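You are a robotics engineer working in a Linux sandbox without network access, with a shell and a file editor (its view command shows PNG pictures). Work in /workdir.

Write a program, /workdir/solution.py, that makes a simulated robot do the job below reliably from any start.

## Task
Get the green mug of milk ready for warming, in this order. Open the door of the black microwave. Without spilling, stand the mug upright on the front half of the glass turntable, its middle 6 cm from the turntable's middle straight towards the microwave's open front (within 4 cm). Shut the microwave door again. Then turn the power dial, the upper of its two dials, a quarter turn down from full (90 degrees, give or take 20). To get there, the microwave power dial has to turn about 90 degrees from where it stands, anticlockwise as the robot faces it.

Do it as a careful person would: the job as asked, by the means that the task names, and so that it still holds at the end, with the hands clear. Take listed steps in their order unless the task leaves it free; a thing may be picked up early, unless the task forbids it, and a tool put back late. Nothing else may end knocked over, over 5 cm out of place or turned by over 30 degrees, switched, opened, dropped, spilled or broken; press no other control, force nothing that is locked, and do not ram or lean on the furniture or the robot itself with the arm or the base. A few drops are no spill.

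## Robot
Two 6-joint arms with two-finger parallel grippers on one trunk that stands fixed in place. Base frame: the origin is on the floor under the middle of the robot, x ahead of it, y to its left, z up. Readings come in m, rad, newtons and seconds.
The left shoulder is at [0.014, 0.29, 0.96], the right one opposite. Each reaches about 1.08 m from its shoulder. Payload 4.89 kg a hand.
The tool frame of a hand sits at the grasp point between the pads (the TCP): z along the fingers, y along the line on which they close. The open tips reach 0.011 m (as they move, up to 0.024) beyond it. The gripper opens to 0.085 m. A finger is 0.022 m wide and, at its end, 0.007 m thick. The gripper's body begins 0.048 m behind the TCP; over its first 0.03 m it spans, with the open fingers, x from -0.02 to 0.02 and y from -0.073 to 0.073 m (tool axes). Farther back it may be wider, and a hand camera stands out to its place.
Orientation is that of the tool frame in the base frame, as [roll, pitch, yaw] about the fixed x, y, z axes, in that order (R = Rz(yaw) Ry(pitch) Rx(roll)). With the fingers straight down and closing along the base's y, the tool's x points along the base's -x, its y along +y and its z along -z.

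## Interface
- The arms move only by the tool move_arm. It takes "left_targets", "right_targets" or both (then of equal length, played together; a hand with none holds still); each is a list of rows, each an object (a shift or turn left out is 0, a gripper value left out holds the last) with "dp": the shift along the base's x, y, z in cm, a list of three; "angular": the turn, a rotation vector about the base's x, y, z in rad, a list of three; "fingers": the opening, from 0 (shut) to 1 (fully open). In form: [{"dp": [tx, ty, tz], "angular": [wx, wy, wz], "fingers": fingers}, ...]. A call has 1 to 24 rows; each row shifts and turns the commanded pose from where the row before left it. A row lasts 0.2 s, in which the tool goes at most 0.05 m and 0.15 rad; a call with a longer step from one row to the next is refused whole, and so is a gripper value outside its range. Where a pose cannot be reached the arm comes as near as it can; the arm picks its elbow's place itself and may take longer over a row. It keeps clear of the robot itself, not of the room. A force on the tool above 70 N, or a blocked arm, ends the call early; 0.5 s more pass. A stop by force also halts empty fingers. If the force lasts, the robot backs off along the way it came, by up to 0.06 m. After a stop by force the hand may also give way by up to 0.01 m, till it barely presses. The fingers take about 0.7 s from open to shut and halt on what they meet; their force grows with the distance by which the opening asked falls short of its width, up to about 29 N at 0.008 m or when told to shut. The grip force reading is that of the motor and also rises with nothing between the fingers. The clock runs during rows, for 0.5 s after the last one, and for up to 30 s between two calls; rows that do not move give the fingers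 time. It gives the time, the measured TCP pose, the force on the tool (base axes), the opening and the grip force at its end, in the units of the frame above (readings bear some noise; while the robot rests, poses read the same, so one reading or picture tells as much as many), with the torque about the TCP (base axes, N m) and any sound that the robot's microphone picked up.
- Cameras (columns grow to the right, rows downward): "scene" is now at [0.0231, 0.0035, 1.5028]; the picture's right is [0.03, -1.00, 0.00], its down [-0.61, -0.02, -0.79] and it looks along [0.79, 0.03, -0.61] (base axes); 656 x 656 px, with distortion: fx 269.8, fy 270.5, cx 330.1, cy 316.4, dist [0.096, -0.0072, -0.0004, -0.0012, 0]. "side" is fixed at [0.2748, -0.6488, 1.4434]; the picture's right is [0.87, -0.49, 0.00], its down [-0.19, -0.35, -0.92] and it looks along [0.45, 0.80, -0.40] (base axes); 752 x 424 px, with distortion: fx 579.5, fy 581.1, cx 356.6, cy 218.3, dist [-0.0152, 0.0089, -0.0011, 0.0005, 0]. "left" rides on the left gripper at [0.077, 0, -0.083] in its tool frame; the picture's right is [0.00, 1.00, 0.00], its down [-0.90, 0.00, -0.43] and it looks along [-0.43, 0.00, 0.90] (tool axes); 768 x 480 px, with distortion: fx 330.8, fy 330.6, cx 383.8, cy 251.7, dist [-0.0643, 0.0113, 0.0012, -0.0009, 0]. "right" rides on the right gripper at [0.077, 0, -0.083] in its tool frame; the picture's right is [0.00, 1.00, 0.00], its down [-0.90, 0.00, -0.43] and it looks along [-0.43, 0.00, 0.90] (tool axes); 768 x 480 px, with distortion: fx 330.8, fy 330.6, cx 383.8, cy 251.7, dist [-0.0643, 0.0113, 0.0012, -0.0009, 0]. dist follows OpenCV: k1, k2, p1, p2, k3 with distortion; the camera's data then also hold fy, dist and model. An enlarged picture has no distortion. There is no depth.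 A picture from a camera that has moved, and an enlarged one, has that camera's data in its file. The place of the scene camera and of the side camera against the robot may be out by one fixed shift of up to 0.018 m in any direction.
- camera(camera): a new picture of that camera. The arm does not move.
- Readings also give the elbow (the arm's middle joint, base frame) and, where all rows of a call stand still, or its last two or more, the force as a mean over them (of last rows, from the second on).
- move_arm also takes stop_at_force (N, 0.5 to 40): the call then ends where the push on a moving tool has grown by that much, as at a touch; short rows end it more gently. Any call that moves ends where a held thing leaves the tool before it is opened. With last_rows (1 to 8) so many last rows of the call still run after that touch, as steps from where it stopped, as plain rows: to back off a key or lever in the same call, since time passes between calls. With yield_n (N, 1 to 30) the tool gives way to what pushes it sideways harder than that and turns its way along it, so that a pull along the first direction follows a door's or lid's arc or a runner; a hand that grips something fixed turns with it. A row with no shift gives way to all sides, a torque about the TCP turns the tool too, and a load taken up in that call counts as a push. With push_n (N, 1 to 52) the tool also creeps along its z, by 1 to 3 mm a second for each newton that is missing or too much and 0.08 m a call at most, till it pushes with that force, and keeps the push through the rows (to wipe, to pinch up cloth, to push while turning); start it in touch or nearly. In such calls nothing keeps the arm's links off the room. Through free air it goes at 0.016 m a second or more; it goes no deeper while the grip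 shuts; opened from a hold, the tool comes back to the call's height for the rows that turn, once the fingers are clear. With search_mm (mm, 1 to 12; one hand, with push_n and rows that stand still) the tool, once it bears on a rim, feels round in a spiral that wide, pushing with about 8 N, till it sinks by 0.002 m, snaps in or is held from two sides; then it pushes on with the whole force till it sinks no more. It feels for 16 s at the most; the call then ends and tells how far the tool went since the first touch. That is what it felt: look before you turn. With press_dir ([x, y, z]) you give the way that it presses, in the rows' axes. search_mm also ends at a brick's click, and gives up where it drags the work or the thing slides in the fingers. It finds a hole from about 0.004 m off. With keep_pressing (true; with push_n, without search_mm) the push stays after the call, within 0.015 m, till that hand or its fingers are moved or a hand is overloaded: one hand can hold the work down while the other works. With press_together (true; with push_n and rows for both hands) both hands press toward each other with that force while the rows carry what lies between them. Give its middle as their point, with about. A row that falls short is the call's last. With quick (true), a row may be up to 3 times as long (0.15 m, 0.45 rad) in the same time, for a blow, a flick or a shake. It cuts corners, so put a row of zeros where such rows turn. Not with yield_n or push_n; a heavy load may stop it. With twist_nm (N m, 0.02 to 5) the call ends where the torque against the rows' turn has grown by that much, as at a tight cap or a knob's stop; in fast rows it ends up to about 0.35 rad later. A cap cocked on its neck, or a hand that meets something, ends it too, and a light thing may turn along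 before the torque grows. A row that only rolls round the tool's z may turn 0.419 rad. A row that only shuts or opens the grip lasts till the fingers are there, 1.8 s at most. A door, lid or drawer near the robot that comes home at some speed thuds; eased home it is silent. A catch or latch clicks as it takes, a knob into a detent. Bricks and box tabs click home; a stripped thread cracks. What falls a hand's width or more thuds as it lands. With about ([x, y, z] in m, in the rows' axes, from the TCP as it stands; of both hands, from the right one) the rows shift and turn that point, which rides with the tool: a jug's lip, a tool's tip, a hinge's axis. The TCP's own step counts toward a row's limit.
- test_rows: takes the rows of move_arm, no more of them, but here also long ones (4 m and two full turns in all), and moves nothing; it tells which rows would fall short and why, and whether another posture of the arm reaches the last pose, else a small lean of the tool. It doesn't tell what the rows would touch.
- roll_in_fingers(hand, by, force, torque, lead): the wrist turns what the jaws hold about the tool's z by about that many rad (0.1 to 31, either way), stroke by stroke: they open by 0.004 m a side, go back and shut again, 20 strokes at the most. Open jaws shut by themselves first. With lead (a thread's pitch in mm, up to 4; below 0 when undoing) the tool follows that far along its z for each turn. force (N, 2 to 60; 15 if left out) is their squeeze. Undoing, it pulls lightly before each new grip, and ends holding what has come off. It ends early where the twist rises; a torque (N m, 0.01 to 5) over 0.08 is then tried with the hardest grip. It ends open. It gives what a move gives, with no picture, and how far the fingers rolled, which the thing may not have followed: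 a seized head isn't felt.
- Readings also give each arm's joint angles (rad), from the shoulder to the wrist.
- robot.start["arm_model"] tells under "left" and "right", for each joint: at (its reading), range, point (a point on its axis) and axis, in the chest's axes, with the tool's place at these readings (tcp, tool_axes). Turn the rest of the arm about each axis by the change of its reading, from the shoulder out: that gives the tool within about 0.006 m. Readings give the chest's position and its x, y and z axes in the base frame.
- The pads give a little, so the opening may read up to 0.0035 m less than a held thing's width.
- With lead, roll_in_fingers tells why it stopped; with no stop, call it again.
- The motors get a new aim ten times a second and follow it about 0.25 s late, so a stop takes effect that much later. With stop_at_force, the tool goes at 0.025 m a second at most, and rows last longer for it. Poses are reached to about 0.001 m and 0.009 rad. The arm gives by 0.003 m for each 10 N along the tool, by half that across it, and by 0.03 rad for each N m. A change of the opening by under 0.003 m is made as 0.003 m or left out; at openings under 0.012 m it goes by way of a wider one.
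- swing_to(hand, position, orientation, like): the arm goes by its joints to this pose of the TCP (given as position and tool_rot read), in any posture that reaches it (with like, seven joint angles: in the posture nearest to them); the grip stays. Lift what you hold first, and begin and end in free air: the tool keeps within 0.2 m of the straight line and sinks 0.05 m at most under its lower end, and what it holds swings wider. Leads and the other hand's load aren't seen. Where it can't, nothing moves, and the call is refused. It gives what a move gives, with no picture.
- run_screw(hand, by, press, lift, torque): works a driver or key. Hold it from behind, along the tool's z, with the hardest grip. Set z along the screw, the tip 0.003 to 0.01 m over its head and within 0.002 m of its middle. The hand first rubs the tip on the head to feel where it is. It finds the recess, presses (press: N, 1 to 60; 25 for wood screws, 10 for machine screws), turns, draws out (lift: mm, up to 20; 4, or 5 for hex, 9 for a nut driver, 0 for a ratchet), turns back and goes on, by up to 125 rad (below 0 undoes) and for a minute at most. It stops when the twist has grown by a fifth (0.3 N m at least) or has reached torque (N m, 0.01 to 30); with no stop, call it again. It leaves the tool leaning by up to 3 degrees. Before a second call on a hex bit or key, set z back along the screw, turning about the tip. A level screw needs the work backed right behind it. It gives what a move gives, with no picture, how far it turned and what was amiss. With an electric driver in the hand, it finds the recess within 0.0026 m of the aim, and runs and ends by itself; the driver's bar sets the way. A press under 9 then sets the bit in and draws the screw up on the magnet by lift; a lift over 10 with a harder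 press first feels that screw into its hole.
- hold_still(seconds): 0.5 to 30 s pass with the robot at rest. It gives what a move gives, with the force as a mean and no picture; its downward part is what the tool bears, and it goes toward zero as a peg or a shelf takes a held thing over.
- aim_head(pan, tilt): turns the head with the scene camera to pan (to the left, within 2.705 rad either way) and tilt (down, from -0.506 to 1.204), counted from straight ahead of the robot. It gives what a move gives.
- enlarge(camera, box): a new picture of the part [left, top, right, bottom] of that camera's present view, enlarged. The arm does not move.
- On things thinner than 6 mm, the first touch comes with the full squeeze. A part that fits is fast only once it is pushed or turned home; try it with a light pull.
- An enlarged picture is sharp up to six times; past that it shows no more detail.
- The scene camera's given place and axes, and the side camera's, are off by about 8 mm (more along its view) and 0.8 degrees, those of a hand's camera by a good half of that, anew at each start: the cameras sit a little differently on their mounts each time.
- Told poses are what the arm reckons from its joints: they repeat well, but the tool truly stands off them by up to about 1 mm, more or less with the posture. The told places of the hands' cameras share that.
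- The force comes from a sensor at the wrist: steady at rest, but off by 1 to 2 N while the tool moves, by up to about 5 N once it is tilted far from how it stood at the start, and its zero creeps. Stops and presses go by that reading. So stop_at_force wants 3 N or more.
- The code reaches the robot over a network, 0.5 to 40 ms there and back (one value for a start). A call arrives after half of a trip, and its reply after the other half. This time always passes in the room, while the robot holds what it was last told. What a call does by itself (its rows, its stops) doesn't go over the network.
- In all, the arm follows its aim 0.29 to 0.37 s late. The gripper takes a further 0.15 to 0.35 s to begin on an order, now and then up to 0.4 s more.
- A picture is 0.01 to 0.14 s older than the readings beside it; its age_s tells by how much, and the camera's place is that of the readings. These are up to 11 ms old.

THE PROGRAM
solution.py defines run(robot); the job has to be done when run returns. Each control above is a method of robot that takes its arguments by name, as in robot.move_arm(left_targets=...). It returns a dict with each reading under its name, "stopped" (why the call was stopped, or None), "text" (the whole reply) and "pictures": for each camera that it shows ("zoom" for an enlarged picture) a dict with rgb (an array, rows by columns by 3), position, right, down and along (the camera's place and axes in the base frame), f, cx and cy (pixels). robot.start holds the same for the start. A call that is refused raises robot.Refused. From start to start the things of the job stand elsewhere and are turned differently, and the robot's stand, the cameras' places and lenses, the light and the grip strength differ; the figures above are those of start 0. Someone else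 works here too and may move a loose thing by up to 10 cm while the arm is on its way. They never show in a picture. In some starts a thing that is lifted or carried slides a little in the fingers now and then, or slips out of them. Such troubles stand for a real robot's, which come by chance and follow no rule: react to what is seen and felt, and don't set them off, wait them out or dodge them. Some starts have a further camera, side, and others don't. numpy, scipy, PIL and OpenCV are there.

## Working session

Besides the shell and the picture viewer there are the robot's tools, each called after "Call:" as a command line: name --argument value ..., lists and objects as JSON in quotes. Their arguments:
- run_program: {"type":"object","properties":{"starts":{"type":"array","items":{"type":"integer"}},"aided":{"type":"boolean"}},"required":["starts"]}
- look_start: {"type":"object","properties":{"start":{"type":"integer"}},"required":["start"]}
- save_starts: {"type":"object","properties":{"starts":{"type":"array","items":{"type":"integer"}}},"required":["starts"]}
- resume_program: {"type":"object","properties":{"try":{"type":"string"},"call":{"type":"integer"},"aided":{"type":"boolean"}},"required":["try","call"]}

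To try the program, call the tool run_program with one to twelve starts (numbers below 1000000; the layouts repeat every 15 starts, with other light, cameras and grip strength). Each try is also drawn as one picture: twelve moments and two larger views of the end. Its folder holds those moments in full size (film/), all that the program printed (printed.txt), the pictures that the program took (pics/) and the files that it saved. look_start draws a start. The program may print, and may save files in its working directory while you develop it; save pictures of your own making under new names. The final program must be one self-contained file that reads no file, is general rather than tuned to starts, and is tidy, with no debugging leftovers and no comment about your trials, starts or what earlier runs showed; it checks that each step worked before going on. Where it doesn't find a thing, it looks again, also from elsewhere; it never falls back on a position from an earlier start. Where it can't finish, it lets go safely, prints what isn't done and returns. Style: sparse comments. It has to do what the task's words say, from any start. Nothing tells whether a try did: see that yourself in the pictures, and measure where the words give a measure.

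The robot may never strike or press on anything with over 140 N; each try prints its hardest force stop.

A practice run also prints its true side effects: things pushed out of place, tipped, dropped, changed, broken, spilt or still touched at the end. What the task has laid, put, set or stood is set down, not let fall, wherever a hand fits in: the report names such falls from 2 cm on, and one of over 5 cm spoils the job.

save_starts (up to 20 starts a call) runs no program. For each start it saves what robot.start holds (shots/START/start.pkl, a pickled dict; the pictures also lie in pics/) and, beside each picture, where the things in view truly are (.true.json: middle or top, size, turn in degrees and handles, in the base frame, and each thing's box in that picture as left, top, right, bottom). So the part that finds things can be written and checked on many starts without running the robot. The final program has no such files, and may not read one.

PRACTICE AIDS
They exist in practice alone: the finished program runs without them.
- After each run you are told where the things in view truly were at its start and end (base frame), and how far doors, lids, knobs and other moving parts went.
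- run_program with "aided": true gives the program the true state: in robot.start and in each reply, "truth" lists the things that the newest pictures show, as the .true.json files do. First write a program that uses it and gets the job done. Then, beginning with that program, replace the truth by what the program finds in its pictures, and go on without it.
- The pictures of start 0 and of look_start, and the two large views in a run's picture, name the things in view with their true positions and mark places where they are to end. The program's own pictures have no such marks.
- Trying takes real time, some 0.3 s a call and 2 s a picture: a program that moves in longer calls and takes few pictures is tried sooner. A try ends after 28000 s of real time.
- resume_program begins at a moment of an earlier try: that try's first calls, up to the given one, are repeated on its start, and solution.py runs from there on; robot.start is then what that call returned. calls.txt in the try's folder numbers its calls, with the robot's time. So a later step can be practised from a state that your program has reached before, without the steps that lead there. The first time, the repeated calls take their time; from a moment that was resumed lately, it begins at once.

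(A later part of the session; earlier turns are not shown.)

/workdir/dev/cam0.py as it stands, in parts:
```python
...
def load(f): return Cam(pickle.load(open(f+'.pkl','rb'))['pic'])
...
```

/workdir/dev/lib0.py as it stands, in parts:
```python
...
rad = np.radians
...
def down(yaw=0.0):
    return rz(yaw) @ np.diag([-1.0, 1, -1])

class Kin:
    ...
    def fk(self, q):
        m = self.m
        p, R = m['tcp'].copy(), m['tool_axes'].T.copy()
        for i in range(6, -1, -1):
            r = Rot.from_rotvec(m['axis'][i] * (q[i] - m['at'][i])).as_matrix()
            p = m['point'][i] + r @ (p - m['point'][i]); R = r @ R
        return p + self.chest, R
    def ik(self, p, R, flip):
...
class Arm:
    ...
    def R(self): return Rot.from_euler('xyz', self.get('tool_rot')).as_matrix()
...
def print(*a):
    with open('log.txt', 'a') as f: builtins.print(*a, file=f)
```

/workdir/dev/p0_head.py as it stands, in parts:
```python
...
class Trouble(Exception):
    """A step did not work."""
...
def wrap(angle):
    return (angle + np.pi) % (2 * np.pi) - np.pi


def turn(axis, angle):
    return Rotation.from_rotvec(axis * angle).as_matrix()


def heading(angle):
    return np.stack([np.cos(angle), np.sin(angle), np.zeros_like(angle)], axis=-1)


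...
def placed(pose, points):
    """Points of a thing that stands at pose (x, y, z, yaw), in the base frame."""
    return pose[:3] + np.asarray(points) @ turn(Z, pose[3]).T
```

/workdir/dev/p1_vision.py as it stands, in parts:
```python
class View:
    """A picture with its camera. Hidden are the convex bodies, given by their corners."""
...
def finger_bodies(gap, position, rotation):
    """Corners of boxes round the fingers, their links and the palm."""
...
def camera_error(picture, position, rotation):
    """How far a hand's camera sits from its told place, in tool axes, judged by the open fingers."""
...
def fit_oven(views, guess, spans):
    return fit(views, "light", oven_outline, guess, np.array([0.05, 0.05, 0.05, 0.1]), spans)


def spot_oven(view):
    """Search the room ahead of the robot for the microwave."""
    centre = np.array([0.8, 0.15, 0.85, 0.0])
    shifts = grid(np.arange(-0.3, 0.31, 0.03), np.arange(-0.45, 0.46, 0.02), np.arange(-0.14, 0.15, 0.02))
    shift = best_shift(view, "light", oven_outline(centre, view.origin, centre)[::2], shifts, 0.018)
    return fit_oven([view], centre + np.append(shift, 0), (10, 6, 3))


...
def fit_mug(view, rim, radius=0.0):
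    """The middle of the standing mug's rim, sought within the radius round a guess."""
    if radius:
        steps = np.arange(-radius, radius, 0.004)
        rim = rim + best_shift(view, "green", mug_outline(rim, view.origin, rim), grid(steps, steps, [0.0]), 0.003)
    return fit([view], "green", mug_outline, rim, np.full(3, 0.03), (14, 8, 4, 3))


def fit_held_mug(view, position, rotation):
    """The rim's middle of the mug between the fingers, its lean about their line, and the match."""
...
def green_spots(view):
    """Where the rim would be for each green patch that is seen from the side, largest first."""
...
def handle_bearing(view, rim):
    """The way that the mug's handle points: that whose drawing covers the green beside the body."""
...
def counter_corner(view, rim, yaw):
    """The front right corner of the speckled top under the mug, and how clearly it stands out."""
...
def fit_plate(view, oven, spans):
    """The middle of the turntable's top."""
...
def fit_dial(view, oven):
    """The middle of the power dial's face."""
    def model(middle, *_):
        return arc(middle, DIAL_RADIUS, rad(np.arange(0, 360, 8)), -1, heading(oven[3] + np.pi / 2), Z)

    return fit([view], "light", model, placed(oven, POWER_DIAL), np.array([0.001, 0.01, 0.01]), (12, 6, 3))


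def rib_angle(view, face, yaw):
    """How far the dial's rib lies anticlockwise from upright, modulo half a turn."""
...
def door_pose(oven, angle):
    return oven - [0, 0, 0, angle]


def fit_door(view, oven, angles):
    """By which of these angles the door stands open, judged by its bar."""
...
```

```bash
cd /workdir; cat runs/005_start0/log.txt | cut -c1-1600; cat runs/004_start3/printed.txt | cut -c1-400 | head -20; sed -n 1,30p runs/004_start3/calls.txt | cut -c1-300
```

```text
{'stopped': None, 'text': 'every row is in reach', 'every row is in reach': '', 'truth': [{'name': 'microwave door', 'centre': [0.838, -0.044, 0.991], 'handles': [[0.786, -0.189, 0.991]], 'moves': 'turns', 'axis': [0.0, 0.0, -1.0], 'pivot': [0.824, 0.128, 0.985], 'now': 0.0, 'shut_open': [0.0, 100.0]}, {'name': 'mug', 'centre': [0.755, 0.35, 0.957], 'size': [0.116, 0.078, 0.095], 'yaw': 107.0, 'tilt': 0, 'foot_top_z': [0.91, 1.005], 'handles': [[0.739, 0.401, 0.965]]}, {'name': 'microwave plate', 'top': [1.004, -0.052, 0.902], 'size': [0.197, 0.197], 'yaw': -90.0}, {'name': 'microwave power dial', 'centre': [0.81, -0.273, 1.044], 'handles': [[0.81, -0.273, 1.044]], 'moves': 'turns', 'axis': [1.0, 0.0, 0.0], 'pivot': [0.824, -0.273, 1.044], 'now': 180.0, 'shut_open': [0.0, 180.0]}], 'pictures': {}}
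{'stopped': None, 'text': 'left hand would fall short: row 2, 3 (row 2: joint 3 at its end (1 is at the shoulder); short by 0.045 m and 0.0 rad; another posture of the arm reaches the last pose)', 'left hand would fall short': 'row 2, 3 (row 2: joint 3 at its end (1 is at the shoulder); short by 0.045 m and 0.0 rad; another posture of the arm reaches the last pose)', 'truth': [{'name': 'microwave door', 'centre': [0.838, -0.044, 0.991], 'handles': [[0.786, -0.189, 0.991]], 'moves': 'turns', 'axis': [0.0, 0.0, -1.0], 'pivot': [0.824, 0.128, 0.985], 'now': 0.0, 'shut_open': [0.0, 100.0]}, {'name': 'mug', 'centre': [0.755, 0.35, 0.957], 'size': [0.116, 0.078, 0.095], 'yaw': 107.0, 'tilt': 0, 'foot_top_z': [0.91, 1.005], 'handles': [[0.739, 0.401, 0.965]]}, {'name': 'microwave plate', 'top': [1.004, -0.052, 0.902], 'size': [0.197, 0.197], 'yaw': -90.0}, {'name': 'microwave power dial', 'centre': [0.81, -0.273, 1.044], 'handles': [[0.81, -0.273, 1.044]], 'moves': 'turns', 'axis': [1.0, 0.0, 0.0], 'pivot': [0.824, -0.273, 1.044], 'now': 180.0, 'shut_open': [0.0, 180.0]}], 'pictures': {}}
0.85
{'stopped': None, 'text': 'every row is in reach', 'every row is in reach': '', 'truth': [{'name': 'microwave door', 'centre': [0.838, -0.044, 0.991], 'handles': [[0.786, -0.189, 0.991]], 'moves': 'turns', 'axis': [0.0, 0.0, -1.0], 'pivot': [0.824, 0.128, 0.985], 'now': 0.0, 'shut_open': [0.0, 100.0]}, {'name': 'mug', 'centre': [0.755, 0.35, 0.957], 'size': [0.116, 0.078, 0.095], 'yaw': 107.0, 'tilt': 0, 'foot_top_z': [0.91, 1.005], 'handles': [[0.739, 0.401, 0.965]]}, {'name': 'microwave plate', 'top': [1.004, -0.052, 0.902], 'size': [0.197, 0.197], 'yaw': -90.0}, {'name': 'microwave power dial', 'centre': [0.81, -0.273, 1.044], 'handles': [[0.81, -0.273, 1.044]], 'moves': 'turns', 'axis':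 [1.0, 0.0, 0.0], 'pivot': [0.824, -0.273, 1.044], 'now': 180.0, 'shut_open': [0.0, 180.0]}], 'pictures': {}}
0.87
{'stopped': None, 'text': 'every row is in reach', 'every row is in reach': '', 'truth': [{'name': 'microwave door', 'centre': [0.838, -0.044, 0.991], 'handles': [[0.786, -0.189, 0.991]], 'moves': 'turns', 'axis': [0.0, 0.0, -1.0], 'pivot': [0.824, 0.128, 0.985], 'now': 0.0, 'shut_open': [0.0, 100.0]}, {'name': 'mug', 'centre': [0.755, 0.35, 0.957], 'size': [0.116, 0.078, 0.095], 'yaw': 107.0, 'tilt': 0, 'foot_top_z': [0.91, 1.005], 'handles': [[0.739, 0.401, 0.965]]}, {'name': 'microwave plate', 'top': [1.004, -0.052, 0.902], 'size': [0.197, 0.197], 'yaw': -90.0}, {'name': 'microwave power dial', 'centre': [0.81, -0.273, 1.044], 'handles': [[0.81, -0.273, 1.044]], 'moves': 'turns', 'axis': [1.0, 0.0, 0.0], 'pivot': [0.824, -0.273, 1.044], 'now': 180.0, 'shut_open': [0.0, 180.0]}], 'pictures': {}}
0.89
{'stopped': None, 'text': 'every row is in reach', 'every row is in reach': '', 'truth': [{'name': 'microwave door', 'centre': [0.838, -0.044, 0.991], 'handles': [[0.786, -0.189, 0.991]], 'moves': 'turns', 'axis': [0.0, 0.0, -1.0], 'pivot': [0.824, 0.128, 0.985], 'now': 0.0, 'shut_open': [0.0, 100.0]}, {'name': 'mug', 'centre': [0.755, 0.35, 0.957], 'size': [0.116, 0.078, 0.095], 'yaw': 107.0, 'tilt': 0, 'foot_top_z': [0.91, 1.005], 'handles': [[0.739, 0.401, 0.965]]}, {'name': 'microwave plate', 'top': [1.004, -0.052, 0.902], 'size': [0.197, 0.197], 'yaw': -90.0}, {'name': 'microwave power dial', 'centre': [0.81, -0.273, 1.044], 'handles': [[0.81, -0.273, 1.044]], 'moves': 'turns', 'axis': [1.0, 0.0, 0.0], 'pivot': [0.824, -0.273, 1.044], 'now': 180.0, 'shut_open': [0.0, 180.0]}], 'pictures': {}}
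0.91
{'stopped': None, 'text': 'every row is in reach', 'every row is in reach': '', 'truth': [{'name': 'microwave door', 'centre': [0.838, -0.044, 0.991], 'handles': [[0.786, -0.189, 0.991]], 'moves': 'turns', 'axis': [0.0, 0.0, -1.0], 'pivot': [0.824, 0.128, 0.985], 'now': 0.0, 'shut_open': [0.0, 100.0]}, {'name': 'mug', 'centre': [0.755, 0.35, 0.957], 'size': [0.116, 0.078, 0.095], 'yaw': 107.0, 'tilt': 0, 'foot_top_z': [0.91, 1.005], 'handles': [[0.739, 0.401, 0.965]]}, {'name': 'microwave plate', 'top': [1.004, -0.052, 0.902], 'size': [0.197, 0.197], 'yaw': -90.0}, {'name': 'microwave power dial', 'centre': [0.81, -0.273, 1.044], 'handles': [[0.81, -0.273, 1.044]], 'moves': 'turns', 'axis': [1.0, 0.0, 0.0], 'pivot': [0.824, -0.273, 1.044], 'now': 180.0, 'shut_open': [0.0, 180.0]}], 'pictures': {}}
0.93
{'stopped': None, 'text': 'left hand would fall short: row 2 (row 2: joint 3 at its end (1 is at the shoulder); short by 0.032 m and 0.0 rad; another posture of the arm reaches the last pose)', 'left hand would fall short': 'row 2 (row 2: joint 3 at its end (1 is at the shoulder); short by 0.032 m and 0.0 rad; another posture of the arm reaches the last pose)', 'truth': [{'name': 'microwave door', 'centre': [0.838, -0.044, 0.991], 'handles': [[0.786, -0.189, 0.991]], 'moves': 'turns', 'axis': [0.0, 0.0, -1.0], 'pivot': [0.824, 0.128, 0.985], 'now': 0.0, 'shut_open': [0.0, 100.0]}, {'name': 'mug', 'centre': [0.755, 0.35, 0.957], 'size': [0.116, 0.078, 0.095], 'yaw': 107.0, 'tilt': 0, 'foot_top_z': [0.91, 1.005], 'handles': [[0.739, 0.401, 0.965]]}, {'name': 'microwave plate', 'top': [1.004, -0.052, 0.902], 'size': [0.197, 0.197], 'yaw': -90.0}, {'name': 'microwave power dial', 'centre': [0.81, -0.273, 1.044], 'handles': [[0.81, -0.273, 1.044]], 'moves': 'turns', 'axis':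 [1.0, 0.0, 0.0], 'pivot': [0.824, -0.273, 1.044], 'now': 180.0, 'shut_open': [0.0, 180.0]}], 'pictures': {}}
0.95
{'stopped': None, 'text': 'left hand would fall short: row 2, 3 (row 2: joint 3 at its end (1 is at the shoulder); short by 0.066 m and 0.0 rad; no clear posture reaches the last pose from here; it does with the tool turned by [0.0, -0.262, 0.0] rad about the base axes)', 'left hand would fall short': 'row 2, 3 (row 2: joint 3 at its end (1 is at the shoulder); short by 0.066 m and 0.0 rad; no clear posture reaches the last pose from here; it does with the tool turned by [0.0, -0.262, 0.0] rad about the base axes)', 'truth': [{'name': 'microwave door', 'centre': [0.838, -0.044, 0.991], 'handles': [[0.786, -0.189, 0.991]], 'moves': 'turns', 'axis': [0.0, 0.0, -1.0], 'pivot': [0.824, 0.128, 0.985], 'now': 0.0, 'shut_open': [0.0, 100.0]}, {'name': 'mug', 'centre': [0.755, 0.35, 0.957], 'size': [0.116, 0.078, 0.095], 'yaw': 107.0, 'tilt': 0, 'foot_top_z': [0.91, 1.005], 'handles': [[0.739, 0.401, 0.965]]}, {'name': 'microwave plate', 'top': [1.004, -0.052, 0.902], 'size': [0.197, 0.197], 'yaw': -90.0}, {'name': 'microwave power dial', 'centre': [0.81, -0.273, 1.044], 'handles': [[0.81, -0.273, 1.044]], 'moves': 'turns', 'axis': [1.0, 0.0, 0.0], 'pivot': [0.824, -0.273, 1.044], 'now': 180.0, 'shut_open': [0.0, 180.0]}], 'pictures': {}}
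0.97
{'stopped': None, 'text': 'left hand would fall short: row 2, 3 (row 2: joint 3 at its end (1 is at the shoulder); short by 0.097 m and 0.0 rad; no clear posture reaches the last pose from here; it does with the tool turned by [0.367, -0.367, 0.0] rad about the base axes)', 'left hand would fall short': 'row 2, 3 (row 2: joint 3 at its end (1 is at the shoulder); short by 0.097 m and 0.0 rad; no clear posture reaches the last pose from here; it does with the tool turned by [0.367, -0.367, 0.0] rad about the base axes)', 'truth': [{'name': 'microwave door', 'centre': [0.838, -0.044, 0.991], 'handles': [[0.786, -0.189, 0.991]], 'moves': 'turns', 'axis': [0.0, 0.0, -1.0], 'pivot': [0.824, 0.128, 0.985], 'now': 0.0, 'shut_open': [0.0, 100.0]}, {'name': 'mug', 'centre': [0.755, 0.35, 0.957], 'size': [0.116, 0.078, 0.095], 'yaw': 107.0, 'tilt': 0, 'foot_top_z': [0.91, 1.005], 'handles': [[0.739, 0.401, 0.965]]}, {'name': 'microwave plate', 'top': [1.004, -0.052, 0.902], 'size': [0.197, 0.197], 'yaw': -90.0}, {'name': 'microwave power dial', 'centre': [0.81, -0.273, 1.044], 'handles': [[0.81, -0.273, 1.044]], 'moves': 'turns', 'axis': [1.0, 0.0, 0.0], 'pivot': [0.824, -0.273, 1.044], 'now': 180.0, 'shut_open': [0.0, 180.0]}], 'pictures': {}}
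{'stopped': None, 't': 4.5, 'left_position': [0.6292, 0.3997, 1.3983], 'left_tool_rot': [3.14, 0.003, 3.14], 'left_contact_force': [-0.1, 0.3, -1.1], 'left_wrist_torque': [-0.04, 0.0, -0.01], 'left_finger_gap': 0.0851, 'left_gripper_force': 0.1, 'left_joint angles': [-0.202, 0.569, 0.0, 0.038, 0.611, 1.571, -0.202], 'left_elbow': [0.2862, 0.4592, 1.3181], 'left hand out of reach, approached as far as the arm can': 'row 1 (row 1: joint 3 at its end (1 is at the shoulder); short by 0.011 m and 0.0 rad)', 'right_position': [0.3613, -0.1402, 1.2707], 'right_tool_rot': [3.14, -0.002, -3.14], 'right_contact_force': [-0.9, -0.4, -0.9], 'right_wrist_torque': [0.04, -0.13, 0.0], 'right_finger_gap': 0.0851, 'right_gripper_force': 0.1, 'right_joint angles': [0.415, -0.187, 0.0, 1.407, 1.218, 1.567, 0.414], 'right_elbow': [-0.015, -0.446, 1.3779], "left joints allow a turn about the tool's z of": [2.793, -3.142], 'chest position': [0.0002, 0.0001, 0.9602], 'chest axes': [[1.0, 0.0, 0.0], [0.0, 1.0, 0.0], [0.0, 0.0, 1.0]], 'head pan, tilt': [0.031, 0.654], 'truth': [{'name': 'microwave door', 'centre': [0.838, -0.044, 0.991], 'handles': [[0.786, -0.189, 0.991]], 'moves': 'turns', 'axis': [0.0, 0.0, -1.0], 'pivot': [0.824, 0.128, 0.985], 'now': 0.0, 'shut_open': [0.0, 100.0]}, {'name': 'mug', 'centre': [0.755, 0.35, 0.957], 'size': [0.116, 0.078, 0.095], 'yaw': 107.0, 'tilt': 0, 'foot_top_z': [0.91, 1.005], 'handles': [[0.739, 0.401, 0.965]]}, {'name': 'microwave plate', 'top': [1.004, -0.052, 0.902], 'size': [0.197, 0.197], 'yaw': -90.0}, {'name': 'microwave power dial', 'centre': [0.81
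[0.5995 0.3995 1.3988]
1 3.1 s move_arm
2 3.1 s camera
3 4.7 s move_arm
4 4.7 s camera
5 6.4 s move_arm
6 8.0 s move_arm
7 9.8 s swing_to
8 11.6 s swing_to
9 12.7 s aim_head
10 12.7 s camera
11 12.7 s enlarge
12 12.7 s camera
13 12.7 s enlarge
14 14.4 s move_arm
15 14.4 s camera
16 16.5 s move_arm
17 16.5 s camera
18 17.8 s move_arm
19 20.6 s move_arm
20 20.6 s camera
21 20.6 s camera
22 22.0 s move_arm
23 23.1 s move_arm
24 23.1 s camera
25 23.1 s camera
26 23.9 s move_arm
27 26.8 s move_arm
28 28.8 s move_arm
29 30.2 s move_arm
30 30.2 s camera
```

```bash
cd /workdir/dev; cat > p2_arm.py <<'E'


def level(yaw, pitch=0.0, roll=0.0):
    """The fingers point along a heading and pitch down from it; unrolled, the camera is on top."""
    return turn(Z, yaw) @ turn(Y, pitch) @ np.array([Z, -Y, X]) @ turn(Z, roll)


def downward(yaw=0.0, lean=0.0):
    return level(yaw, np.pi / 2 - lean, np.pi)


def row(shift, twist):
    return {"dp": (100 * shift).tolist(), "angular": twist.tolist()}


def rows_through(poses):
    return [row(p1 - p0, Rotation.from_matrix(r1 @ r0.T).as_rotvec()) for (p0, r0), (p1, r1) in zip(poses, poses[1:])]


class Arm:
    def __init__(self, robot, side):
        self.robot, self.side = robot, side
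        self.camera_error, self.cast = np.zeros(3), None
        self.note(robot.start)

    def note(self, reply):
        self.position, angles, self.force, self.gap = (
            np.array(reply[f"{self.side}_{name}"]) for name in ("position", "tool_rot", "contact_force", "finger_gap"))
        self.rotation = Rotation.from_euler("xyz", angles).as_matrix()
        return reply

    def send(self, rows, **options):
        return self.note(self.robot.move_arm(**{f"{self.side}_targets": rows}, **options))

    def reaches(self, poses):
        rows = rows_through([(self.position, self.rotation), *poses])
        return "every row is in reach" in self.robot.test_rows(**{f"{self.side}_targets": rows})["text"]

    def glide(self, position, rotation=None, speed=BRISK, **options):
        """Go straight to a pose, easing in and out. Tells whether the hand got there unstopped."""
        start, shift = self.position, position - self.position
        twist = np.zeros(3) if rotation is None else Rotation.from_matrix(rotation @ self.rotation.T).as_rotvec()
        length = max(np.linalg.norm(shift) / (ROW_TIME * speed), np.linalg.norm(twist) / ROW_TURN, 1)
        calls = int(np.ceil(length / (MAX_ROWS - 2)))
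        ramp = np.minimum(np.arange(np.ceil(length / calls) + 2) + 1, 3)
        ramp = np.minimum(ramp, ramp[::-1])
        rows = [row(share * shift, share * twist) for share in ramp / ramp.sum() / calls]
        for call in range(1, calls + 1):
            if self.send(rows, **options)["stopped"]:
                return False
            require(np.linalg.norm(start + shift * call / calls - self.position) < 0.008,
                    f"the {self.side} hand fell short of its place")
        return True

    def move(self, position, rotation=None, speed=BRISK):
        require(self.glide(position, rotation, speed), f"the {self.side} hand was stopped on its way")

    def creep(self, position, rotation=None):
        require(self.glide(position, rotation, CREEP, stop_at_force=6), f"the {self.side} hand touched something")

    def back_off(self, distance):
        self.move(self.position - distance * self.rotation[:, 2], speed=GENTLE)

    def swing(self, position, rotation, joints):
        orientation = Rotation.from_matrix(rotation).as_euler("xyz").tolist()
        self.note(self.robot.swing_to(hand=self.side, position=position, orientation=orientation, like=joints))
        require(np.linalg.norm(position - self.position) < 0.01, f"the {self.side} arm did not change its posture")

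    def open(self, share=1.0):
        for _ in range(3):
            self.send([{"fingers": share}, {}, {}])
            if abs(self.gap - share * OPENING) < 0.003:
                return
        raise Trouble(f"the {self.side} hand did not open")

    def holds(self, radius):
        return abs(self.gap - 2 * radius) < 0.005

    def grip(self, radius):
        self.send([{"fingers": 0.0}, {}, {}, {}])
        require(self.holds(radius), f"the {self.side} hand missed its grip")

    def set_down(self):
        """Lower the load until something bears it, then open the hand."""
        self.send([{}, {}])
        carried, lowest = self.force[2], self.position - (LIFT + 0.02) * Z
        for _ in range(4):
            self.glide(lowest, speed=TOUCH, stop_at_force=4)
            self.send([{"dp": [0, 0, -0.1]}, {}, {}])
            if self.force[2] - carried > 2.5 or not self.holds(MUG_RADIUS):
                return self.open()
        raise Trouble("nothing bears the mug here")

    def picture(self):
        return self.robot.camera(camera=self.side)["pictures"][self.side]

    def look(self, masked=True):
        hidden = finger_bodies(self.gap, self.position, self.rotation) if masked else ()
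        return View(self.picture(), self.rotation @ self.camera_error, hidden, self.cast)

    def calibrate(self, position):
        """Measure the camera's seat and colour cast with the open fingers against the floor."""
        for pitch in rad([125, 140, 110]):
            self.move(position, level(0.0, pitch, np.pi))
            picture = self.picture()
            error, match = camera_error(picture, self.position, self.rotation)
            if match > 0.75:
                self.camera_error, self.cast = error, View(picture).cast
                return
        raise Trouble(f"the {self.side} camera does not show the fingers")
E
cat > p3_job.py <<'E'


class Job:
    def __init__(self, robot):
        self.robot = robot
        self.left, self.right = Arm(robot, "left"), Arm(robot, "right")
        self.oven = self.gaze = self.scene_error = self.lookout = self.shut_angle = None
        self.rim = self.handover = self.hang = self.plate = None
        self.blocked_yaws = []
        self.door, self.bar_grip, self.bar_tare = 0.0, BAR_GRIP, None
        self.full_power = None

    def at(self, x, y, z):
        return placed(self.oven, [x, y, z])

    def local(self, points):
        return (points - self.oven[:3]) @ turn(Z, self.oven[3])

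    def scene(self, gaze, shift=0.0):
        self.robot.aim_head(pan=gaze[0], tilt=gaze[1])
        return View(self.robot.camera(camera="scene")["pictures"]["scene"], shift)

    def enlarged(self, box, shift=0.0):
        return View(self.robot.enlarge(camera="scene", box=box)["pictures"]["zoom"], shift)

    # Finding things

    def get_ready(self):
        self.left.calibrate(np.array([0.36, 0.47, 1.27]))
        self.right.calibrate(np.array([0.36, -0.47, 1.27]))
        for self.gaze in GAZES:
            self.oven, match = spot_oven(self.scene(self.gaze))
            if match > 0.65:
                break
        require(match > 0.65, "the microwave is not in sight")
        self.scene_error = np.zeros(3)
        self.right.move(np.array([0.42, -0.4, 1.27]), downward())
        self.right.swing(*WRIST_FLIP[0])
        self.right.swing(*WRIST_FLIP[1])

    def measure_oven(self):
        views = []
        for place in (LOOKOUT, GATE):
            self.right.move(self.at(*place), level(self.oven[3]))
            views.append(self.right.look())
        self.lookout = self.at(*LOOKOUT), level(self.oven[3])
        oven, match = fit_oven(views, self.oven, (40, 20, 10, 5, 3))
        require(np.linalg.norm(oven[:3] - self.oven[:3]) < 0.06, "the cameras disagree on the microwave's place")
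        self.scene_error, self.oven = self.scene_error + oven[:3] - self.oven[:3], oven
        require(match > 0.5, "the microwave is not clearly seen")
        self.shut_angle, _ = fit_door(views[0], oven, rad(np.arange(-2, 2.1, 0.5)))

    def mug_guesses(self):
        if self.rim is not None:
            yield self.rim
        for gaze in GAZES:
            self.left.move(STANDBY, downward())
            view = self.scene(gaze)
            for spot in green_spots(view):
                if np.linalg.norm(spot - LEFT_SHOULDER) < 1.2:
                    zoom = self.enlarged(view.box(spot, 0.25))
                    for closer in green_spots(zoom)[:2]:
                        rim, match = fit_mug(zoom, closer)
                        if match > 0.5 and np.linalg.norm(rim - LEFT_SHOULDER) < 1.05:
                            yield rim

    def hover(self, point):
        """A place for looking down on a point, higher than the microwave."""
        return np.append(point[:2], max(point[2] + 0.2, self.oven[2] + OVEN_SIZE[2] + 0.07))

    def survey_mug(self):
        """Find the mug from above with the left camera. Gives the way that its handle points."""
        for guess in self.mug_guesses():
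            self.left.move(self.hover(guess - 0.1 * X), downward(0.0, rad(15)))
            view = self.left.look()
            rim, match = fit_mug(view, guess, 0.15)
            if match > 0.55:
                self.rim = rim
                return handle_bearing(view, rim)
        raise Trouble("the mug is not in sight")

    def find_handover(self):
        """The place on the counter that is nearest to the right hand and clear of the edges."""
        wanted = np.append(self.at(*HANDOVER, 0.0)[:2], self.rim[2])
        views = []
        for offset in ([-0.02, 0.02, 0], [-0.02, -0.02, 0], [-0.05, -0.04, 0], [-0.05, 0, 0]):
            self.left.move(self.hover(wanted + offset), downward())
            views.append(self.left.look())
            if len(views) > 1:
                corner, clarity = counter_corner(views[-2:], self.rim - MUG_HEIGHT * Z, self.oven[3])
                if clarity > CLARITY:
                    return self.at(*np.maximum(self.local(corner)[:2] + MUG_RADIUS + 0.01, HANDOVER), 0.0)[:2]
        raise Trouble("the counter's corner is not in sight")

    # The mug on the counter

    def fetch_mug(self):
        self.right.move(self.at(*GATE), level(self.oven[3]))
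        approach = self.oven[3] + APPROACH
        for _ in range(4):
            handle = self.survey_mug()
            if self.handover is None:
                self.handover = self.find_handover()
            if np.linalg.norm(self.rim[:2] - self.handover) < 0.015 and abs(wrap(approach - handle)) < rad(18):
                break
            self.shift_mug(handle, *self.plan_shift(handle, approach))
        else:
            raise Trouble("the mug does not stay where it is put")
        self.left.move(STANDBY, downward())
        try:
            self.embrace_mug(approach, 0.025)
            self.lift_mug()
        except Trouble:
            self.leave_mug()
            raise

    def plan_shift(self, handle, approach):
        """The hand's yaw for gripping the mug from above, that for setting it down, and its lean."""
        plans = []
        for yaw, lean in itertools.product(rad(np.arange(-70, 71, 10)), rad([0, 15, 30])):
            wanted = wrap(yaw + approach - handle)
            end = np.clip(wanted, -rad(135), rad(135))
            blocked = sum(abs(yaw - other) < rad(25) for other in self.blocked_yaws)
            if abs(np.sin(handle - yaw)) < 0.72:
                plans.append((abs(yaw) + 4 * lean + 6 * abs(wanted - end) + blocked, yaw, end, lean))
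        above = self.rim + 0.05 * Z
        for _, yaw, end, lean in sorted(plans):
            poses = [(above, downward(yaw, lean))]
            poses += [(np.append(self.handover, above[2]), downward(a, lean)) for a in np.linspace(yaw, end, 5)]
            hand = self.local(np.concatenate([p + HAND_CORNERS @ r.T for p, r in poses]))
            clear = np.maximum(-hand[:, 0], hand[:, 1]).min() > 0.015
            if clear and self.left.reaches([(p + 0.025 * X, r) for p, r in poses]):
                return yaw, end, lean
        raise Trouble("the mug is out of reach")

    def shift_mug(self, handle, yaw, end, lean):
        """Take the mug from above with the left hand and stand it, turned, at the handover."""
        left = self.left
        left.move(self.hover(self.rim - 0.1 * X), downward(0.0, rad(15)))
        left.move(self.rim + 0.045 * Z, downward(yaw, lean), GENTLE)
        try:
            view = left.look()
            rim, match = fit_mug(view, self.rim, 0.03)
            require(match > 0.45 and np.linalg.norm(rim - self.rim) < 0.02
                    and abs(wrap(handle_bearing(view, rim) - handle)) < rad(20), "the mug is not where it was seen")
            left.move(rim + 0.02 * Z, speed=GENTLE)
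            if not left.glide(rim - TOP_GRIP * Z, speed=CREEP, stop_at_force=5):
                self.blocked_yaws.append(yaw)
                raise Trouble("the left hand touched something")
            standing = self.rim_in_left_hand()
            left.grip(MUG_RADIUS)
            left.move(left.position + LIFT * Z, speed=CREEP)
            require(self.rim_in_left_hand()[2] - standing[2] > LIFT / 3, "the mug did not come along")
            self.rim = np.append(self.handover, rim[2])
            over = np.append(self.handover, left.position[2])
            for angle in np.linspace(yaw, end, 3):
                left.move(over, downward(angle, lean), GENTLE)
        finally:
            if left.holds(MUG_RADIUS):
                left.set_down()
            left.open()
            left.move(np.append(left.position[:2], self.rim[2] + 0.045), speed=GENTLE)

    def rim_in_left_hand(self):
        rim, match = fit_mug(self.left.look(), self.left.position + TOP_GRIP * Z)
        require(match > 0.35 and np.linalg.norm((rim - self.left.position)[:2]) < 0.01,
                "the mug is not between the left fingers")
        return rim

    # The mug in the right hand

    def embrace_mug(self, yaw, tolerance):
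        """Bring the open right fingers round the standing mug from the side."""
        drop, ahead = (MUG_HEIGHT - SIDE_GRIP) * Z, heading(yaw)
        self.right.move(self.rim - drop - 0.09 * ahead + 0.015 * Z, level(yaw), GENTLE)
        rim, match = fit_mug(self.right.look(), self.rim, 0.03)
        require(match > 0.5 and np.linalg.norm(rim - self.rim) < tolerance, "the mug is not where it was seen")
        self.rim = rim
        self.right.move(rim - drop - 0.06 * ahead, level(yaw), GENTLE)
        self.right.creep(rim - drop, level(yaw))

    def mug_sits_well(self):
        """Measure how far the mug's foot hangs under the right hand; tell if it is held low and upright."""
        right = self.right
        rim, lean, match = fit_held_mug(right.look(masked=False), right.position, right.rotation)
        require(match > 0.45, "the mug is not between the right fingers")
        self.rim, self.hang = rim, right.position[2] - rim[2] + MUG_HEIGHT
        return self.hang < SIDE_GRIP + 0.012 and abs(lean) < rad(6)

    def lift_mug(self):
        right = self.right
        for _ in range(3):
            self.mug_sits_well()
            right.creep(right.position + (SIDE_GRIP - self.hang) * Z)
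            right.grip(MUG_RADIUS)
            if right.glide(right.position + LIFT * Z, speed=CREEP) and self.mug_sits_well():
                return
            right.set_down()
        raise Trouble("the mug keeps slipping")

    def leave_mug(self):
        if self.right.holds(MUG_RADIUS):
            self.right.set_down()
        self.right.open()
        ahead = (self.rim - self.right.position) @ self.right.rotation[:, 2]
        self.right.back_off(max(0.09 - ahead, 0.0))

    def carry(self, x, y, foot, yaw=0.0):
        """Bring the middle of the mug's foot to a place in the microwave's frame."""
        self.right.move(self.at(x, y, foot + self.hang), level(self.oven[3] + yaw), GENTLE)

    def park_mug(self):
        """Carry the mug low along the microwave's front, out of the door's way."""
        self.mug_sits_well()
        _, y, foot = self.local(self.right.position - self.hang * Z)
        if y > GATE[1]:
            self.carry(LANE, min(y, -0.04), foot, APPROACH / 3)
        else:
            self.carry(LANE, y, foot)
        self.mug_sits_well()
        self.carry(LANE, min(y, GATE[1]), LIFT - OVEN_FEET)
        self.carry(LANE, REST[1], LIFT - OVEN_FEET)
        if not self.mug_sits_well():
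            self.rest_mug()
            self.lift_mug()
            self.carry(LANE, REST[1], LIFT - OVEN_FEET)

    def rest_mug(self):
        """Stand the mug on the top that bears the microwave."""
        self.carry(LANE, REST[1], LIFT - OVEN_FEET)
        self.right.creep(self.at(*REST, LIFT - OVEN_FEET + self.hang))
        self.right.set_down()

    def load_mug(self):
        right = self.right
        x, y, top = self.local(self.plate) - PLATE_OFFSET * X
        try:
            require(self.mug_sits_well(), "the mug has slid in the fingers")
            self.carry(LANE, y, LIFT - OVEN_FEET)
            self.carry(REST[0], y, LIFT - OVEN_FEET)
            self.carry(-0.06, y, top + LIFT)
            require(self.mug_sits_well(), "the mug has slid in the fingers")
            height = min(top + LIFT + self.hang, CEILING - HAND_TOP)
            right.move(self.at(-0.01, y, height), speed=GENTLE)
            right.creep(self.at(x, y, height))
            right.set_down()
        except Trouble:
            self.park_mug()
            raise
        wanted = self.at(x, y, top + MUG_HEIGHT)
        right.back_off(0.09)
        self.rim, match = fit_mug(right.look(), wanted, 0.03)
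        require(match > 0.5 and np.linalg.norm(self.rim - wanted) < 0.02, "the mug is not in its place")
        right.move(self.at(LANE, y, height), speed=GENTLE)
        right.move(self.at(*ASIDE))

    # The door

    def bar_pose(self, angle, back=0.0):
        door = door_pose(self.oven, angle)
        rotation = level(door[3] - rad(25), rad(45), np.pi)
        return placed(door, self.bar_grip) - back * rotation[:, 2], rotation

    def take_bar(self):
        left = self.left
        self.bar_grip = BAR_GRIP
        left.move(*self.bar_pose(self.door, 0.25))
        left.open(0.5)
        for _ in range(3):
            left.move(*self.bar_pose(self.door, 0.08), GENTLE)
            angles = np.arange(max(self.door - rad(15), -rad(4)), self.door + rad(15), rad(0.5))
            seen, match = fit_door(left.look(), self.oven, angles)
            require(match > 0.4, "the door's bar is not in sight")
            if abs(seen - self.door) < rad(3.5):
                break
            self.door = max(seen, 0.0)
        position, rotation = self.bar_pose(self.door)
        sideways = rotation[:, 1] * ((self.bar_pose(seen)[0] - position) @ rotation[:, 1])
        self.bar_grip = BAR_GRIP + sideways @ turn(Z, self.oven[3] - self.door)
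        left.move(*self.bar_pose(self.door, 0.05), GENTLE)
        left.creep(*self.bar_pose(self.door))
        self.bar_tare = left.force @ left.rotation
        left.grip(BAR_RADIUS)

    def leave_bar(self):
        self.left.open(0.5)
        self.left.move(*self.bar_pose(self.door, 0.08), GENTLE)
        self.left.move(*self.bar_pose(self.door, 0.25))

    def bar_force(self):
        """The bar's push on the left hand, in the door's axes."""
        return (self.left.force - self.left.rotation @ self.bar_tare) @ turn(Z, self.oven[3] - self.door)

    def swing_door(self, goal, step):
        """Lead the door round its hinge, giving way across the arc. Tells whether the catch clicked."""
        clicked = False
        for angle in np.linspace(self.door, goal, int(abs(goal - self.door) / rad(15)) + 2)[1:]:
            poses = [self.bar_pose(self.door)]
            self.bar_grip = self.bar_grip + np.clip(GIVE * self.bar_force(), -0.003, 0.003) * [0, 1, 1]
            poses += map(self.bar_pose, np.linspace(self.door, angle, int(abs(angle - self.door) / step) + 2)[1:])
            reply = self.left.send(rows_through(poses))
            require(not reply["stopped"] and self.left.holds(BAR_RADIUS), "the door did not follow the hand")
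            self.door, clicked = angle, clicked or "click" in reply["text"]
        return clicked

    def open_door(self):
        try:
            self.take_bar()
            self.swing_door(max(self.door, rad(4)), rad(0.4))
            self.swing_door(rad(90), rad(4))
        except Trouble:
            self.leave_bar()
            raise

    def find_plate(self):
        view = self.scene(self.gaze, self.scene_error)
        zoom = self.enlarged(view.box(self.at(0.08, -0.226, 0.14), 0.33), self.scene_error)
        self.plate, match = fit_plate(zoom, self.oven, (12, 6, 3))
        require(match > 0.68, "the turntable is not in sight")

    def shut_door(self):
        try:
            if not self.left.holds(BAR_RADIUS):
                self.right.move(self.at(*ASIDE))
                self.take_bar()
            self.swing_door(min(self.door, rad(4)), rad(4))
            clicked = self.swing_door(min(self.door, rad(1.5)), rad(0.5))
            while not clicked and self.bar_force()[0] > -45 and self.door > -rad(4):
                clicked = self.swing_door(self.door - rad(0.4), rad(0.5))
            self.swing_door(self.door - rad(0.3), rad(0.5))
            self.swing_door(0.0, rad(0.5))
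        finally:
            self.leave_bar()
        self.left.move(STANDBY, downward())
        self.right.move(*self.lookout, GENTLE)
        seen, match = fit_door(self.right.look(), self.oven, rad(np.arange(-2, 12, 0.5)))
        require(match > 0.3, "the door's bar is not in sight")
        self.door = max(seen - self.shut_angle, 0.0)
        require(self.door < rad(0.7), "the door is ajar")

    # The dial

    def read_dial(self):
        """The middle of the power dial's face, and how far it has been turned down."""
        for back in (0.09, 0.11, 0.075):
            self.right.move(self.at(-back, *POWER_DIAL[1:]), level(self.oven[3]), GENTLE)
            view = self.right.look()
            face, match = fit_dial(view, self.oven)
            if match > 0.6:
                angle = rib_angle(view, face, self.oven[3])
                if self.full_power is None:
                    self.full_power = angle
                return face, (angle - self.full_power + rad(30)) % np.pi - rad(30)
        raise Trouble("the power dial is not in sight")

    def turn_dial(self):
        right, yaw = self.right, self.oven[3]
        right.open(DIAL_OPENING)
        face, turned = self.read_dial()
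        try:
            right.move(face - 0.045 * heading(yaw), level(yaw), GENTLE)
            right.creep(face - 0.01 * heading(yaw), level(yaw))
            right.grip(DIAL_RADIUS)
            right.move(right.position, right.rotation @ turn(Z, turned - rad(90)))
        finally:
            right.open(DIAL_OPENING)
            right.back_off(0.06)
        _, turned = self.read_dial()
        require(abs(turned - rad(90)) < rad(10), f"the dial has turned by {np.degrees(turned):.0f} degrees")
        right.back_off(0.05)

    def let_go(self):
        if self.right.holds(MUG_RADIUS):
            self.rest_mug()
            self.leave_mug()
        if self.left.holds(BAR_RADIUS):
            self.leave_bar()


def run(robot):
    job = Job(robot)
    steps = [(job.get_ready, 1, "find the microwave"),
             (job.measure_oven, 3, "measure its place"),
             (job.fetch_mug, 6, "pick up the mug"),
             (job.park_mug, 3, "carry it past the door"),
             (job.open_door, 3, "open the door"),
             (job.find_plate, 2, "find the turntable"),
             (job.load_mug, 4, "stand the mug on it"),
             (job.shut_door, 3, "shut the door"),
             (job.turn_dial, 3, "turn the power dial")]
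    for index, (step, tries, name) in enumerate(steps):
        for _ in range(tries):
            try:
                step()
                break
            except (Trouble, robot.Refused) as trouble:
                print(f"Could not {name}: {trouble}.")
        else:
            print("Not done:", ", ".join(name for _, _, name in steps[index:]))
            try:
                job.let_go()
            except (Trouble, robot.Refused) as trouble:
                print(f"Could not let go: {trouble}.")
            return
    print("The mug is in the microwave, the door is shut and the power is turned down.")
E
python3 - <<'E'
import re,pickle,sys
sys.path.insert(0,'.')
from lib0 import *
st=pickle.load(open('/workdir/shots/0/start.pkl','rb'))
k=Kin(st,'right')
np.set_printoptions(precision=3,suppress=True)
q0=k.ik(np.array([0.42,-0.4,1.27]),down(),False); q1=k.ik(np.array([0.55,-0.4,1.27]),level(0),True)
print(q0,q1)
for s in np.linspace(0,1,11):
    q=q0+(q1-q0)*s; p,R=k.fk(q); z=R[:,2]
    yaw=np.arctan2(z[1],z[0]); pitch=np.arcsin(-z[2]); roll=Rot.from_matrix(level(yaw,pitch).T@R).as_rotvec()[2]
    print(round(s,1),p,np.degrees([yaw,pitch,roll]),q)
for H in ([0.674,-0.022],[0.674,0.178],[0.874,0.178],[0.874,-0.022]):
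    print(H)
    for n,p,y in (('look',(-0.13,-0.36,1.02),0),('gate',(-0.15,-0.12,1.03),0),('pre',(-0.189,0.085,0.97),30),('grasp',(-0.111,0.13,0.956),30),('lane',(-0.135,-0.12,0.914),0),('park',(-0.135,-0.445,0.914),0),('rest',(-0.088,-0.445,0.896),0),('restback',(-0.178,-0.445,0.896),0),('aside',(-0.135,-0.47,1.0),0),('in',(0.111,-0.18,0.95),0)):
        print('  ',n,k.ik(np.array(p)+[*H,0],level(rad(y)),True))
E
```

```text
<stdin>:11: RuntimeWarning: invalid value encountered in arcsin
numpy/linalg/_linalg.py:2431: RuntimeWarning: invalid value encountered in det
  r = _umath_linalg.det(a, signature=signature)
Traceback (most recent call last):
  File "<stdin>", line 11, in <module>
  File "scipy/spatial/transform/_rotation.pyx", line 1159, in scipy.spatial.transform._rotation.Rotation.from_matrix
numpy.linalg.LinAlgError: SVD did not converge
```

```bash
cd /workdir/dev; python3 - <<'E'
import re,pickle,sys
sys.path.insert(0,'.')
from lib0 import *
st=pickle.load(open('/workdir/shots/0/start.pkl','rb'))
k=Kin(st,'right')
np.set_printoptions(precision=3,suppress=True)
q0=k.ik(np.array([0.42,-0.4,1.27]),down(),False); q1=k.ik(np.array([0.55,-0.4,1.27]),level(0),True)
print(q0,q1)
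for s in np.linspace(0.1,1,10):
    q=q0+(q1-q0)*s; p,R=k.fk(q); z=R[:,2]
    yaw=np.arctan2(z[1],z[0]); pitch=np.arcsin(np.clip(-z[2],-1,1)); roll=Rot.from_matrix(level(yaw,pitch).T@R).as_rotvec()[2]
    print(round(s,1),p,np.degrees([yaw,pitch,roll]),q)
for H in ([0.674,-0.022],[0.674,0.178],[0.874,0.178],[0.874,-0.022]):
    print(H)
    for n,p,y in (('look',(-0.13,-0.36,1.02),0),('gate',(-0.15,-0.12,1.03),0),('pre',(-0.189,0.085,0.97),30),('grasp',(-0.111,0.13,0.956),30),('lane',(-0.135,-0.12,0.914),0),('park',(-0.135,-0.445,0.914),0),('rest',(-0.088,-0.445,0.896),0),('restback',(-0.178,-0.445,0.896),0),('aside',(-0.135,-0.47,1.0),0),('in',(0.111,-0.18,0.95),0)):
        print('  ',n,k.ik(np.array(p)+[*H,0],level(rad(y)),True))
E
```

```text
(no output)
```

```bash
cd /workdir/dev; ls; cat > /tmp/k.py <<'E'
import re,pickle,sys
sys.path.insert(0,'/workdir/dev')
import lib0
from lib0 import Kin,down,level,np,Rot,rad
st=pickle.load(open('/workdir/shots/0/start.pkl','rb'))
k=Kin(st,'right')
np.set_printoptions(precision=3,suppress=True)
q0=k.ik(np.array([0.42,-0.4,1.27]),down(),False); q1=k.ik(np.array([0.55,-0.4,1.27]),level(0),True)
print(q0,q1)
for s in np.linspace(0.1,1,10):
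    q=q0+(q1-q0)*s; p,R=k.fk(q); z=R[:,2]
    yaw=np.arctan2(z[1],z[0]); pitch=np.arcsin(np.clip(-z[2],-1,1)); roll=Rot.from_matrix(level(yaw,pitch).T@R).as_rotvec()[2]
    print(round(s,1),p,np.degrees([yaw,pitch,roll]),q)
for H in ([0.674,-0.022],[0.674,0.178],[0.874,0.178],[0.874,-0.022]):
    print(H)
    for n,p,y in (('look',(-0.13,-0.36,1.02),0),('gate',(-0.15,-0.12,1.03),0),('pre',(-0.189,0.085,0.97),30),('grasp',(-0.111,0.13,0.956),30),('lane',(-0.135,-0.12,0.914),0),('park',(-0.135,-0.445,0.914),0),('rest',(-0.088,-0.445,0.896),0),('restback',(-0.178,-0.445,0.896),0),('aside',(-0.135,-0.47,1.0),0),('in',(0.111,-0.18,0.95),0)):
        print('  ',n,k.ik(np.array(p)+[*H,0],level(rad(y)),True))
E
python3 /tmp/k.py; rm -f log.txt
```

```text
cam0.py
e1.py
e2.py
e3.py
lib0.py
log.txt
mont.py
p0_head.py
p1_vision.py
p2_arm.py
p3_job.py
tv.py
[-0.326 -0.308  0.     1.495  1.187  1.571 -0.326] [-0.489 -0.442  0.     1.947 -0.065 -1.082  0.   ]
0.1 [ 0.405 -0.333  1.252] [100.328  72.395 -75.662] [-0.342 -0.322  0.     1.54   1.062  1.306 -0.293]
0.2 [ 0.396 -0.272  1.256] [ 97.241  55.122 -72.221] [-0.358 -0.335  0.     1.586  0.936  1.04  -0.261]
0.3 [ 0.399 -0.223  1.275] [ 92.5    38.574 -67.562] [-0.375 -0.348  0.     1.631  0.811  0.775 -0.228]
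0.4 [ 0.414 -0.192  1.303] [ 85.783  23.257 -61.419] [-0.391 -0.362  0.     1.676  0.686  0.51  -0.195]
0.5 [ 0.441 -0.183  1.331] [ 76.662   9.861 -53.46 ] [-0.407 -0.375  0.     1.721  0.561  0.245 -0.163]
0.6 [ 0.476 -0.195  1.351] [ 64.76   -0.693 -43.452] [-0.424 -0.388  0.     1.766  0.435 -0.021 -0.13 ]
0.7 [ 0.512 -0.228  1.356] [ 50.105  -7.353 -31.642] [-0.44  -0.402  0.     1.812  0.31  -0.286 -0.098]
0.8 [ 0.541 -0.277  1.344] [ 33.536  -9.309 -19.197] [-0.456 -0.415  0.     1.857  0.185 -0.551 -0.065]
0.9 [ 0.556 -0.337  1.314] [16.489 -6.541 -8.049] [-0.473 -0.429  0.     1.902  0.06  -0.816 -0.033]
1.0 [ 0.55 -0.4   1.27] [0.001 0.005 0.008] [-0.489 -0.442  0.     1.947 -0.065 -1.082  0.   ]
[0.674, -0.022]
   look [-0.424 -0.221  0.     2.499  0.708 -1.147  0.   ]
   gate [ 0.511  0.073  0.     2.203  0.705 -2.082  0.   ]
   pre [ 0.71   0.33   0.     2.082  0.841 -1.758  0.   ]
   grasp [ 0.676  0.504  0.     1.849  0.782 -1.723  0.   ]
   lane [ 0.489  0.363  0.     2.276  1.068 -2.06   0.   ]
   park [-0.785  0.147  0.     2.633  1.209 -0.786  0.   ]
   rest [-0.649  0.3    0.     2.506  1.236 -0.922  0.   ]
   restback [-0.975  0.16   0.     2.776  1.365 -0.596  0.   ]
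   aside [-0.868 -0.156  0.     2.523  0.796 -0.703  0.   ]
   in [ 0.168  0.565  0.     1.763  0.757 -1.739  0.   ]
[0.674, 0.178]
   look [ 0.371  0.053  0.     2.259  0.741 -1.942  0.   ]
   gate [ 0.879  0.441  0.     1.709  0.579 -2.45   0.   ]
   pre [ 0.98   0.671  0.     1.505  0.605 -2.028  0.   ]
   grasp [ 0.921  0.84   0.     1.23   0.5   -1.968  0.   ]
   lane [ 0.857  0.633  0.     1.767  0.829 -2.428  0.   ]
   park [ 0.078  0.224  0.     2.515  1.168 -1.649  0.   ]
   rest [ 0.065  0.351  0.     2.406  1.186 -1.636  0.   ]
   restback [ 0.094  0.239  0.     2.627  1.295 -1.665  0.   ]
   aside [-0.026 -0.088  0.     2.467  0.809 -1.545  0.   ]
   in [ 0.502  0.772  0.     1.379  0.58  -2.073  0.   ]
[0.874, 0.178]
   look [ 0.224  0.404  0.     1.798  0.63  -1.794  0.   ]
   gate [ 0.636  0.676  0.     1.319  0.425 -2.207  0.   ]
   pre [ 0.741  0.882  0.     1.111  0.422 -1.789  0.   ]
   grasp [ 0.716  1.144  0.     0.634  0.206 -1.763  0.   ]
   lane [ 0.622  0.839  0.     1.36   0.628 -2.193  0.   ]
   park [ 0.043  0.518  0.     1.989  0.935 -1.614  0.   ]
   rest [ 0.039  0.624  0.     1.855  0.908 -1.61   0.   ]
   restback [ 0.048  0.496  0.     2.115  1.04  -1.618  0.   ]
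   aside [-0.014  0.341  0.     1.957  0.728 -1.557  0.   ]
   in [ 0.381  1.231  0.     0.473  0.133 -1.952  0.   ]
[0.874, -0.022]
   look [-0.221  0.284  0.     1.972  0.685 -1.349  0.   ]
   gate [ 0.314  0.396  0.     1.777  0.603 -1.885  0.   ]
   pre [ 0.471  0.572  0.     1.681  0.683 -1.518  0.   ]
   grasp [ 0.479  0.766  0.     1.372  0.567 -1.526  0.   ]
   lane [ 0.305  0.607  0.     1.817  0.853 -1.876  0.   ]
   park [-0.417  0.48   0.     2.059  0.969 -1.153  0.   ]
   rest [-0.376  0.591  0.     1.922  0.942 -1.194  0.   ]
   restback [-0.464  0.458  0.     2.191  1.078 -1.107  0.   ]
   aside [-0.471  0.316  0.     1.994  0.739 -1.1    0.   ]
   in [ 0.121  0.948  0.     1.037  0.415 -1.692  0.   ]
```

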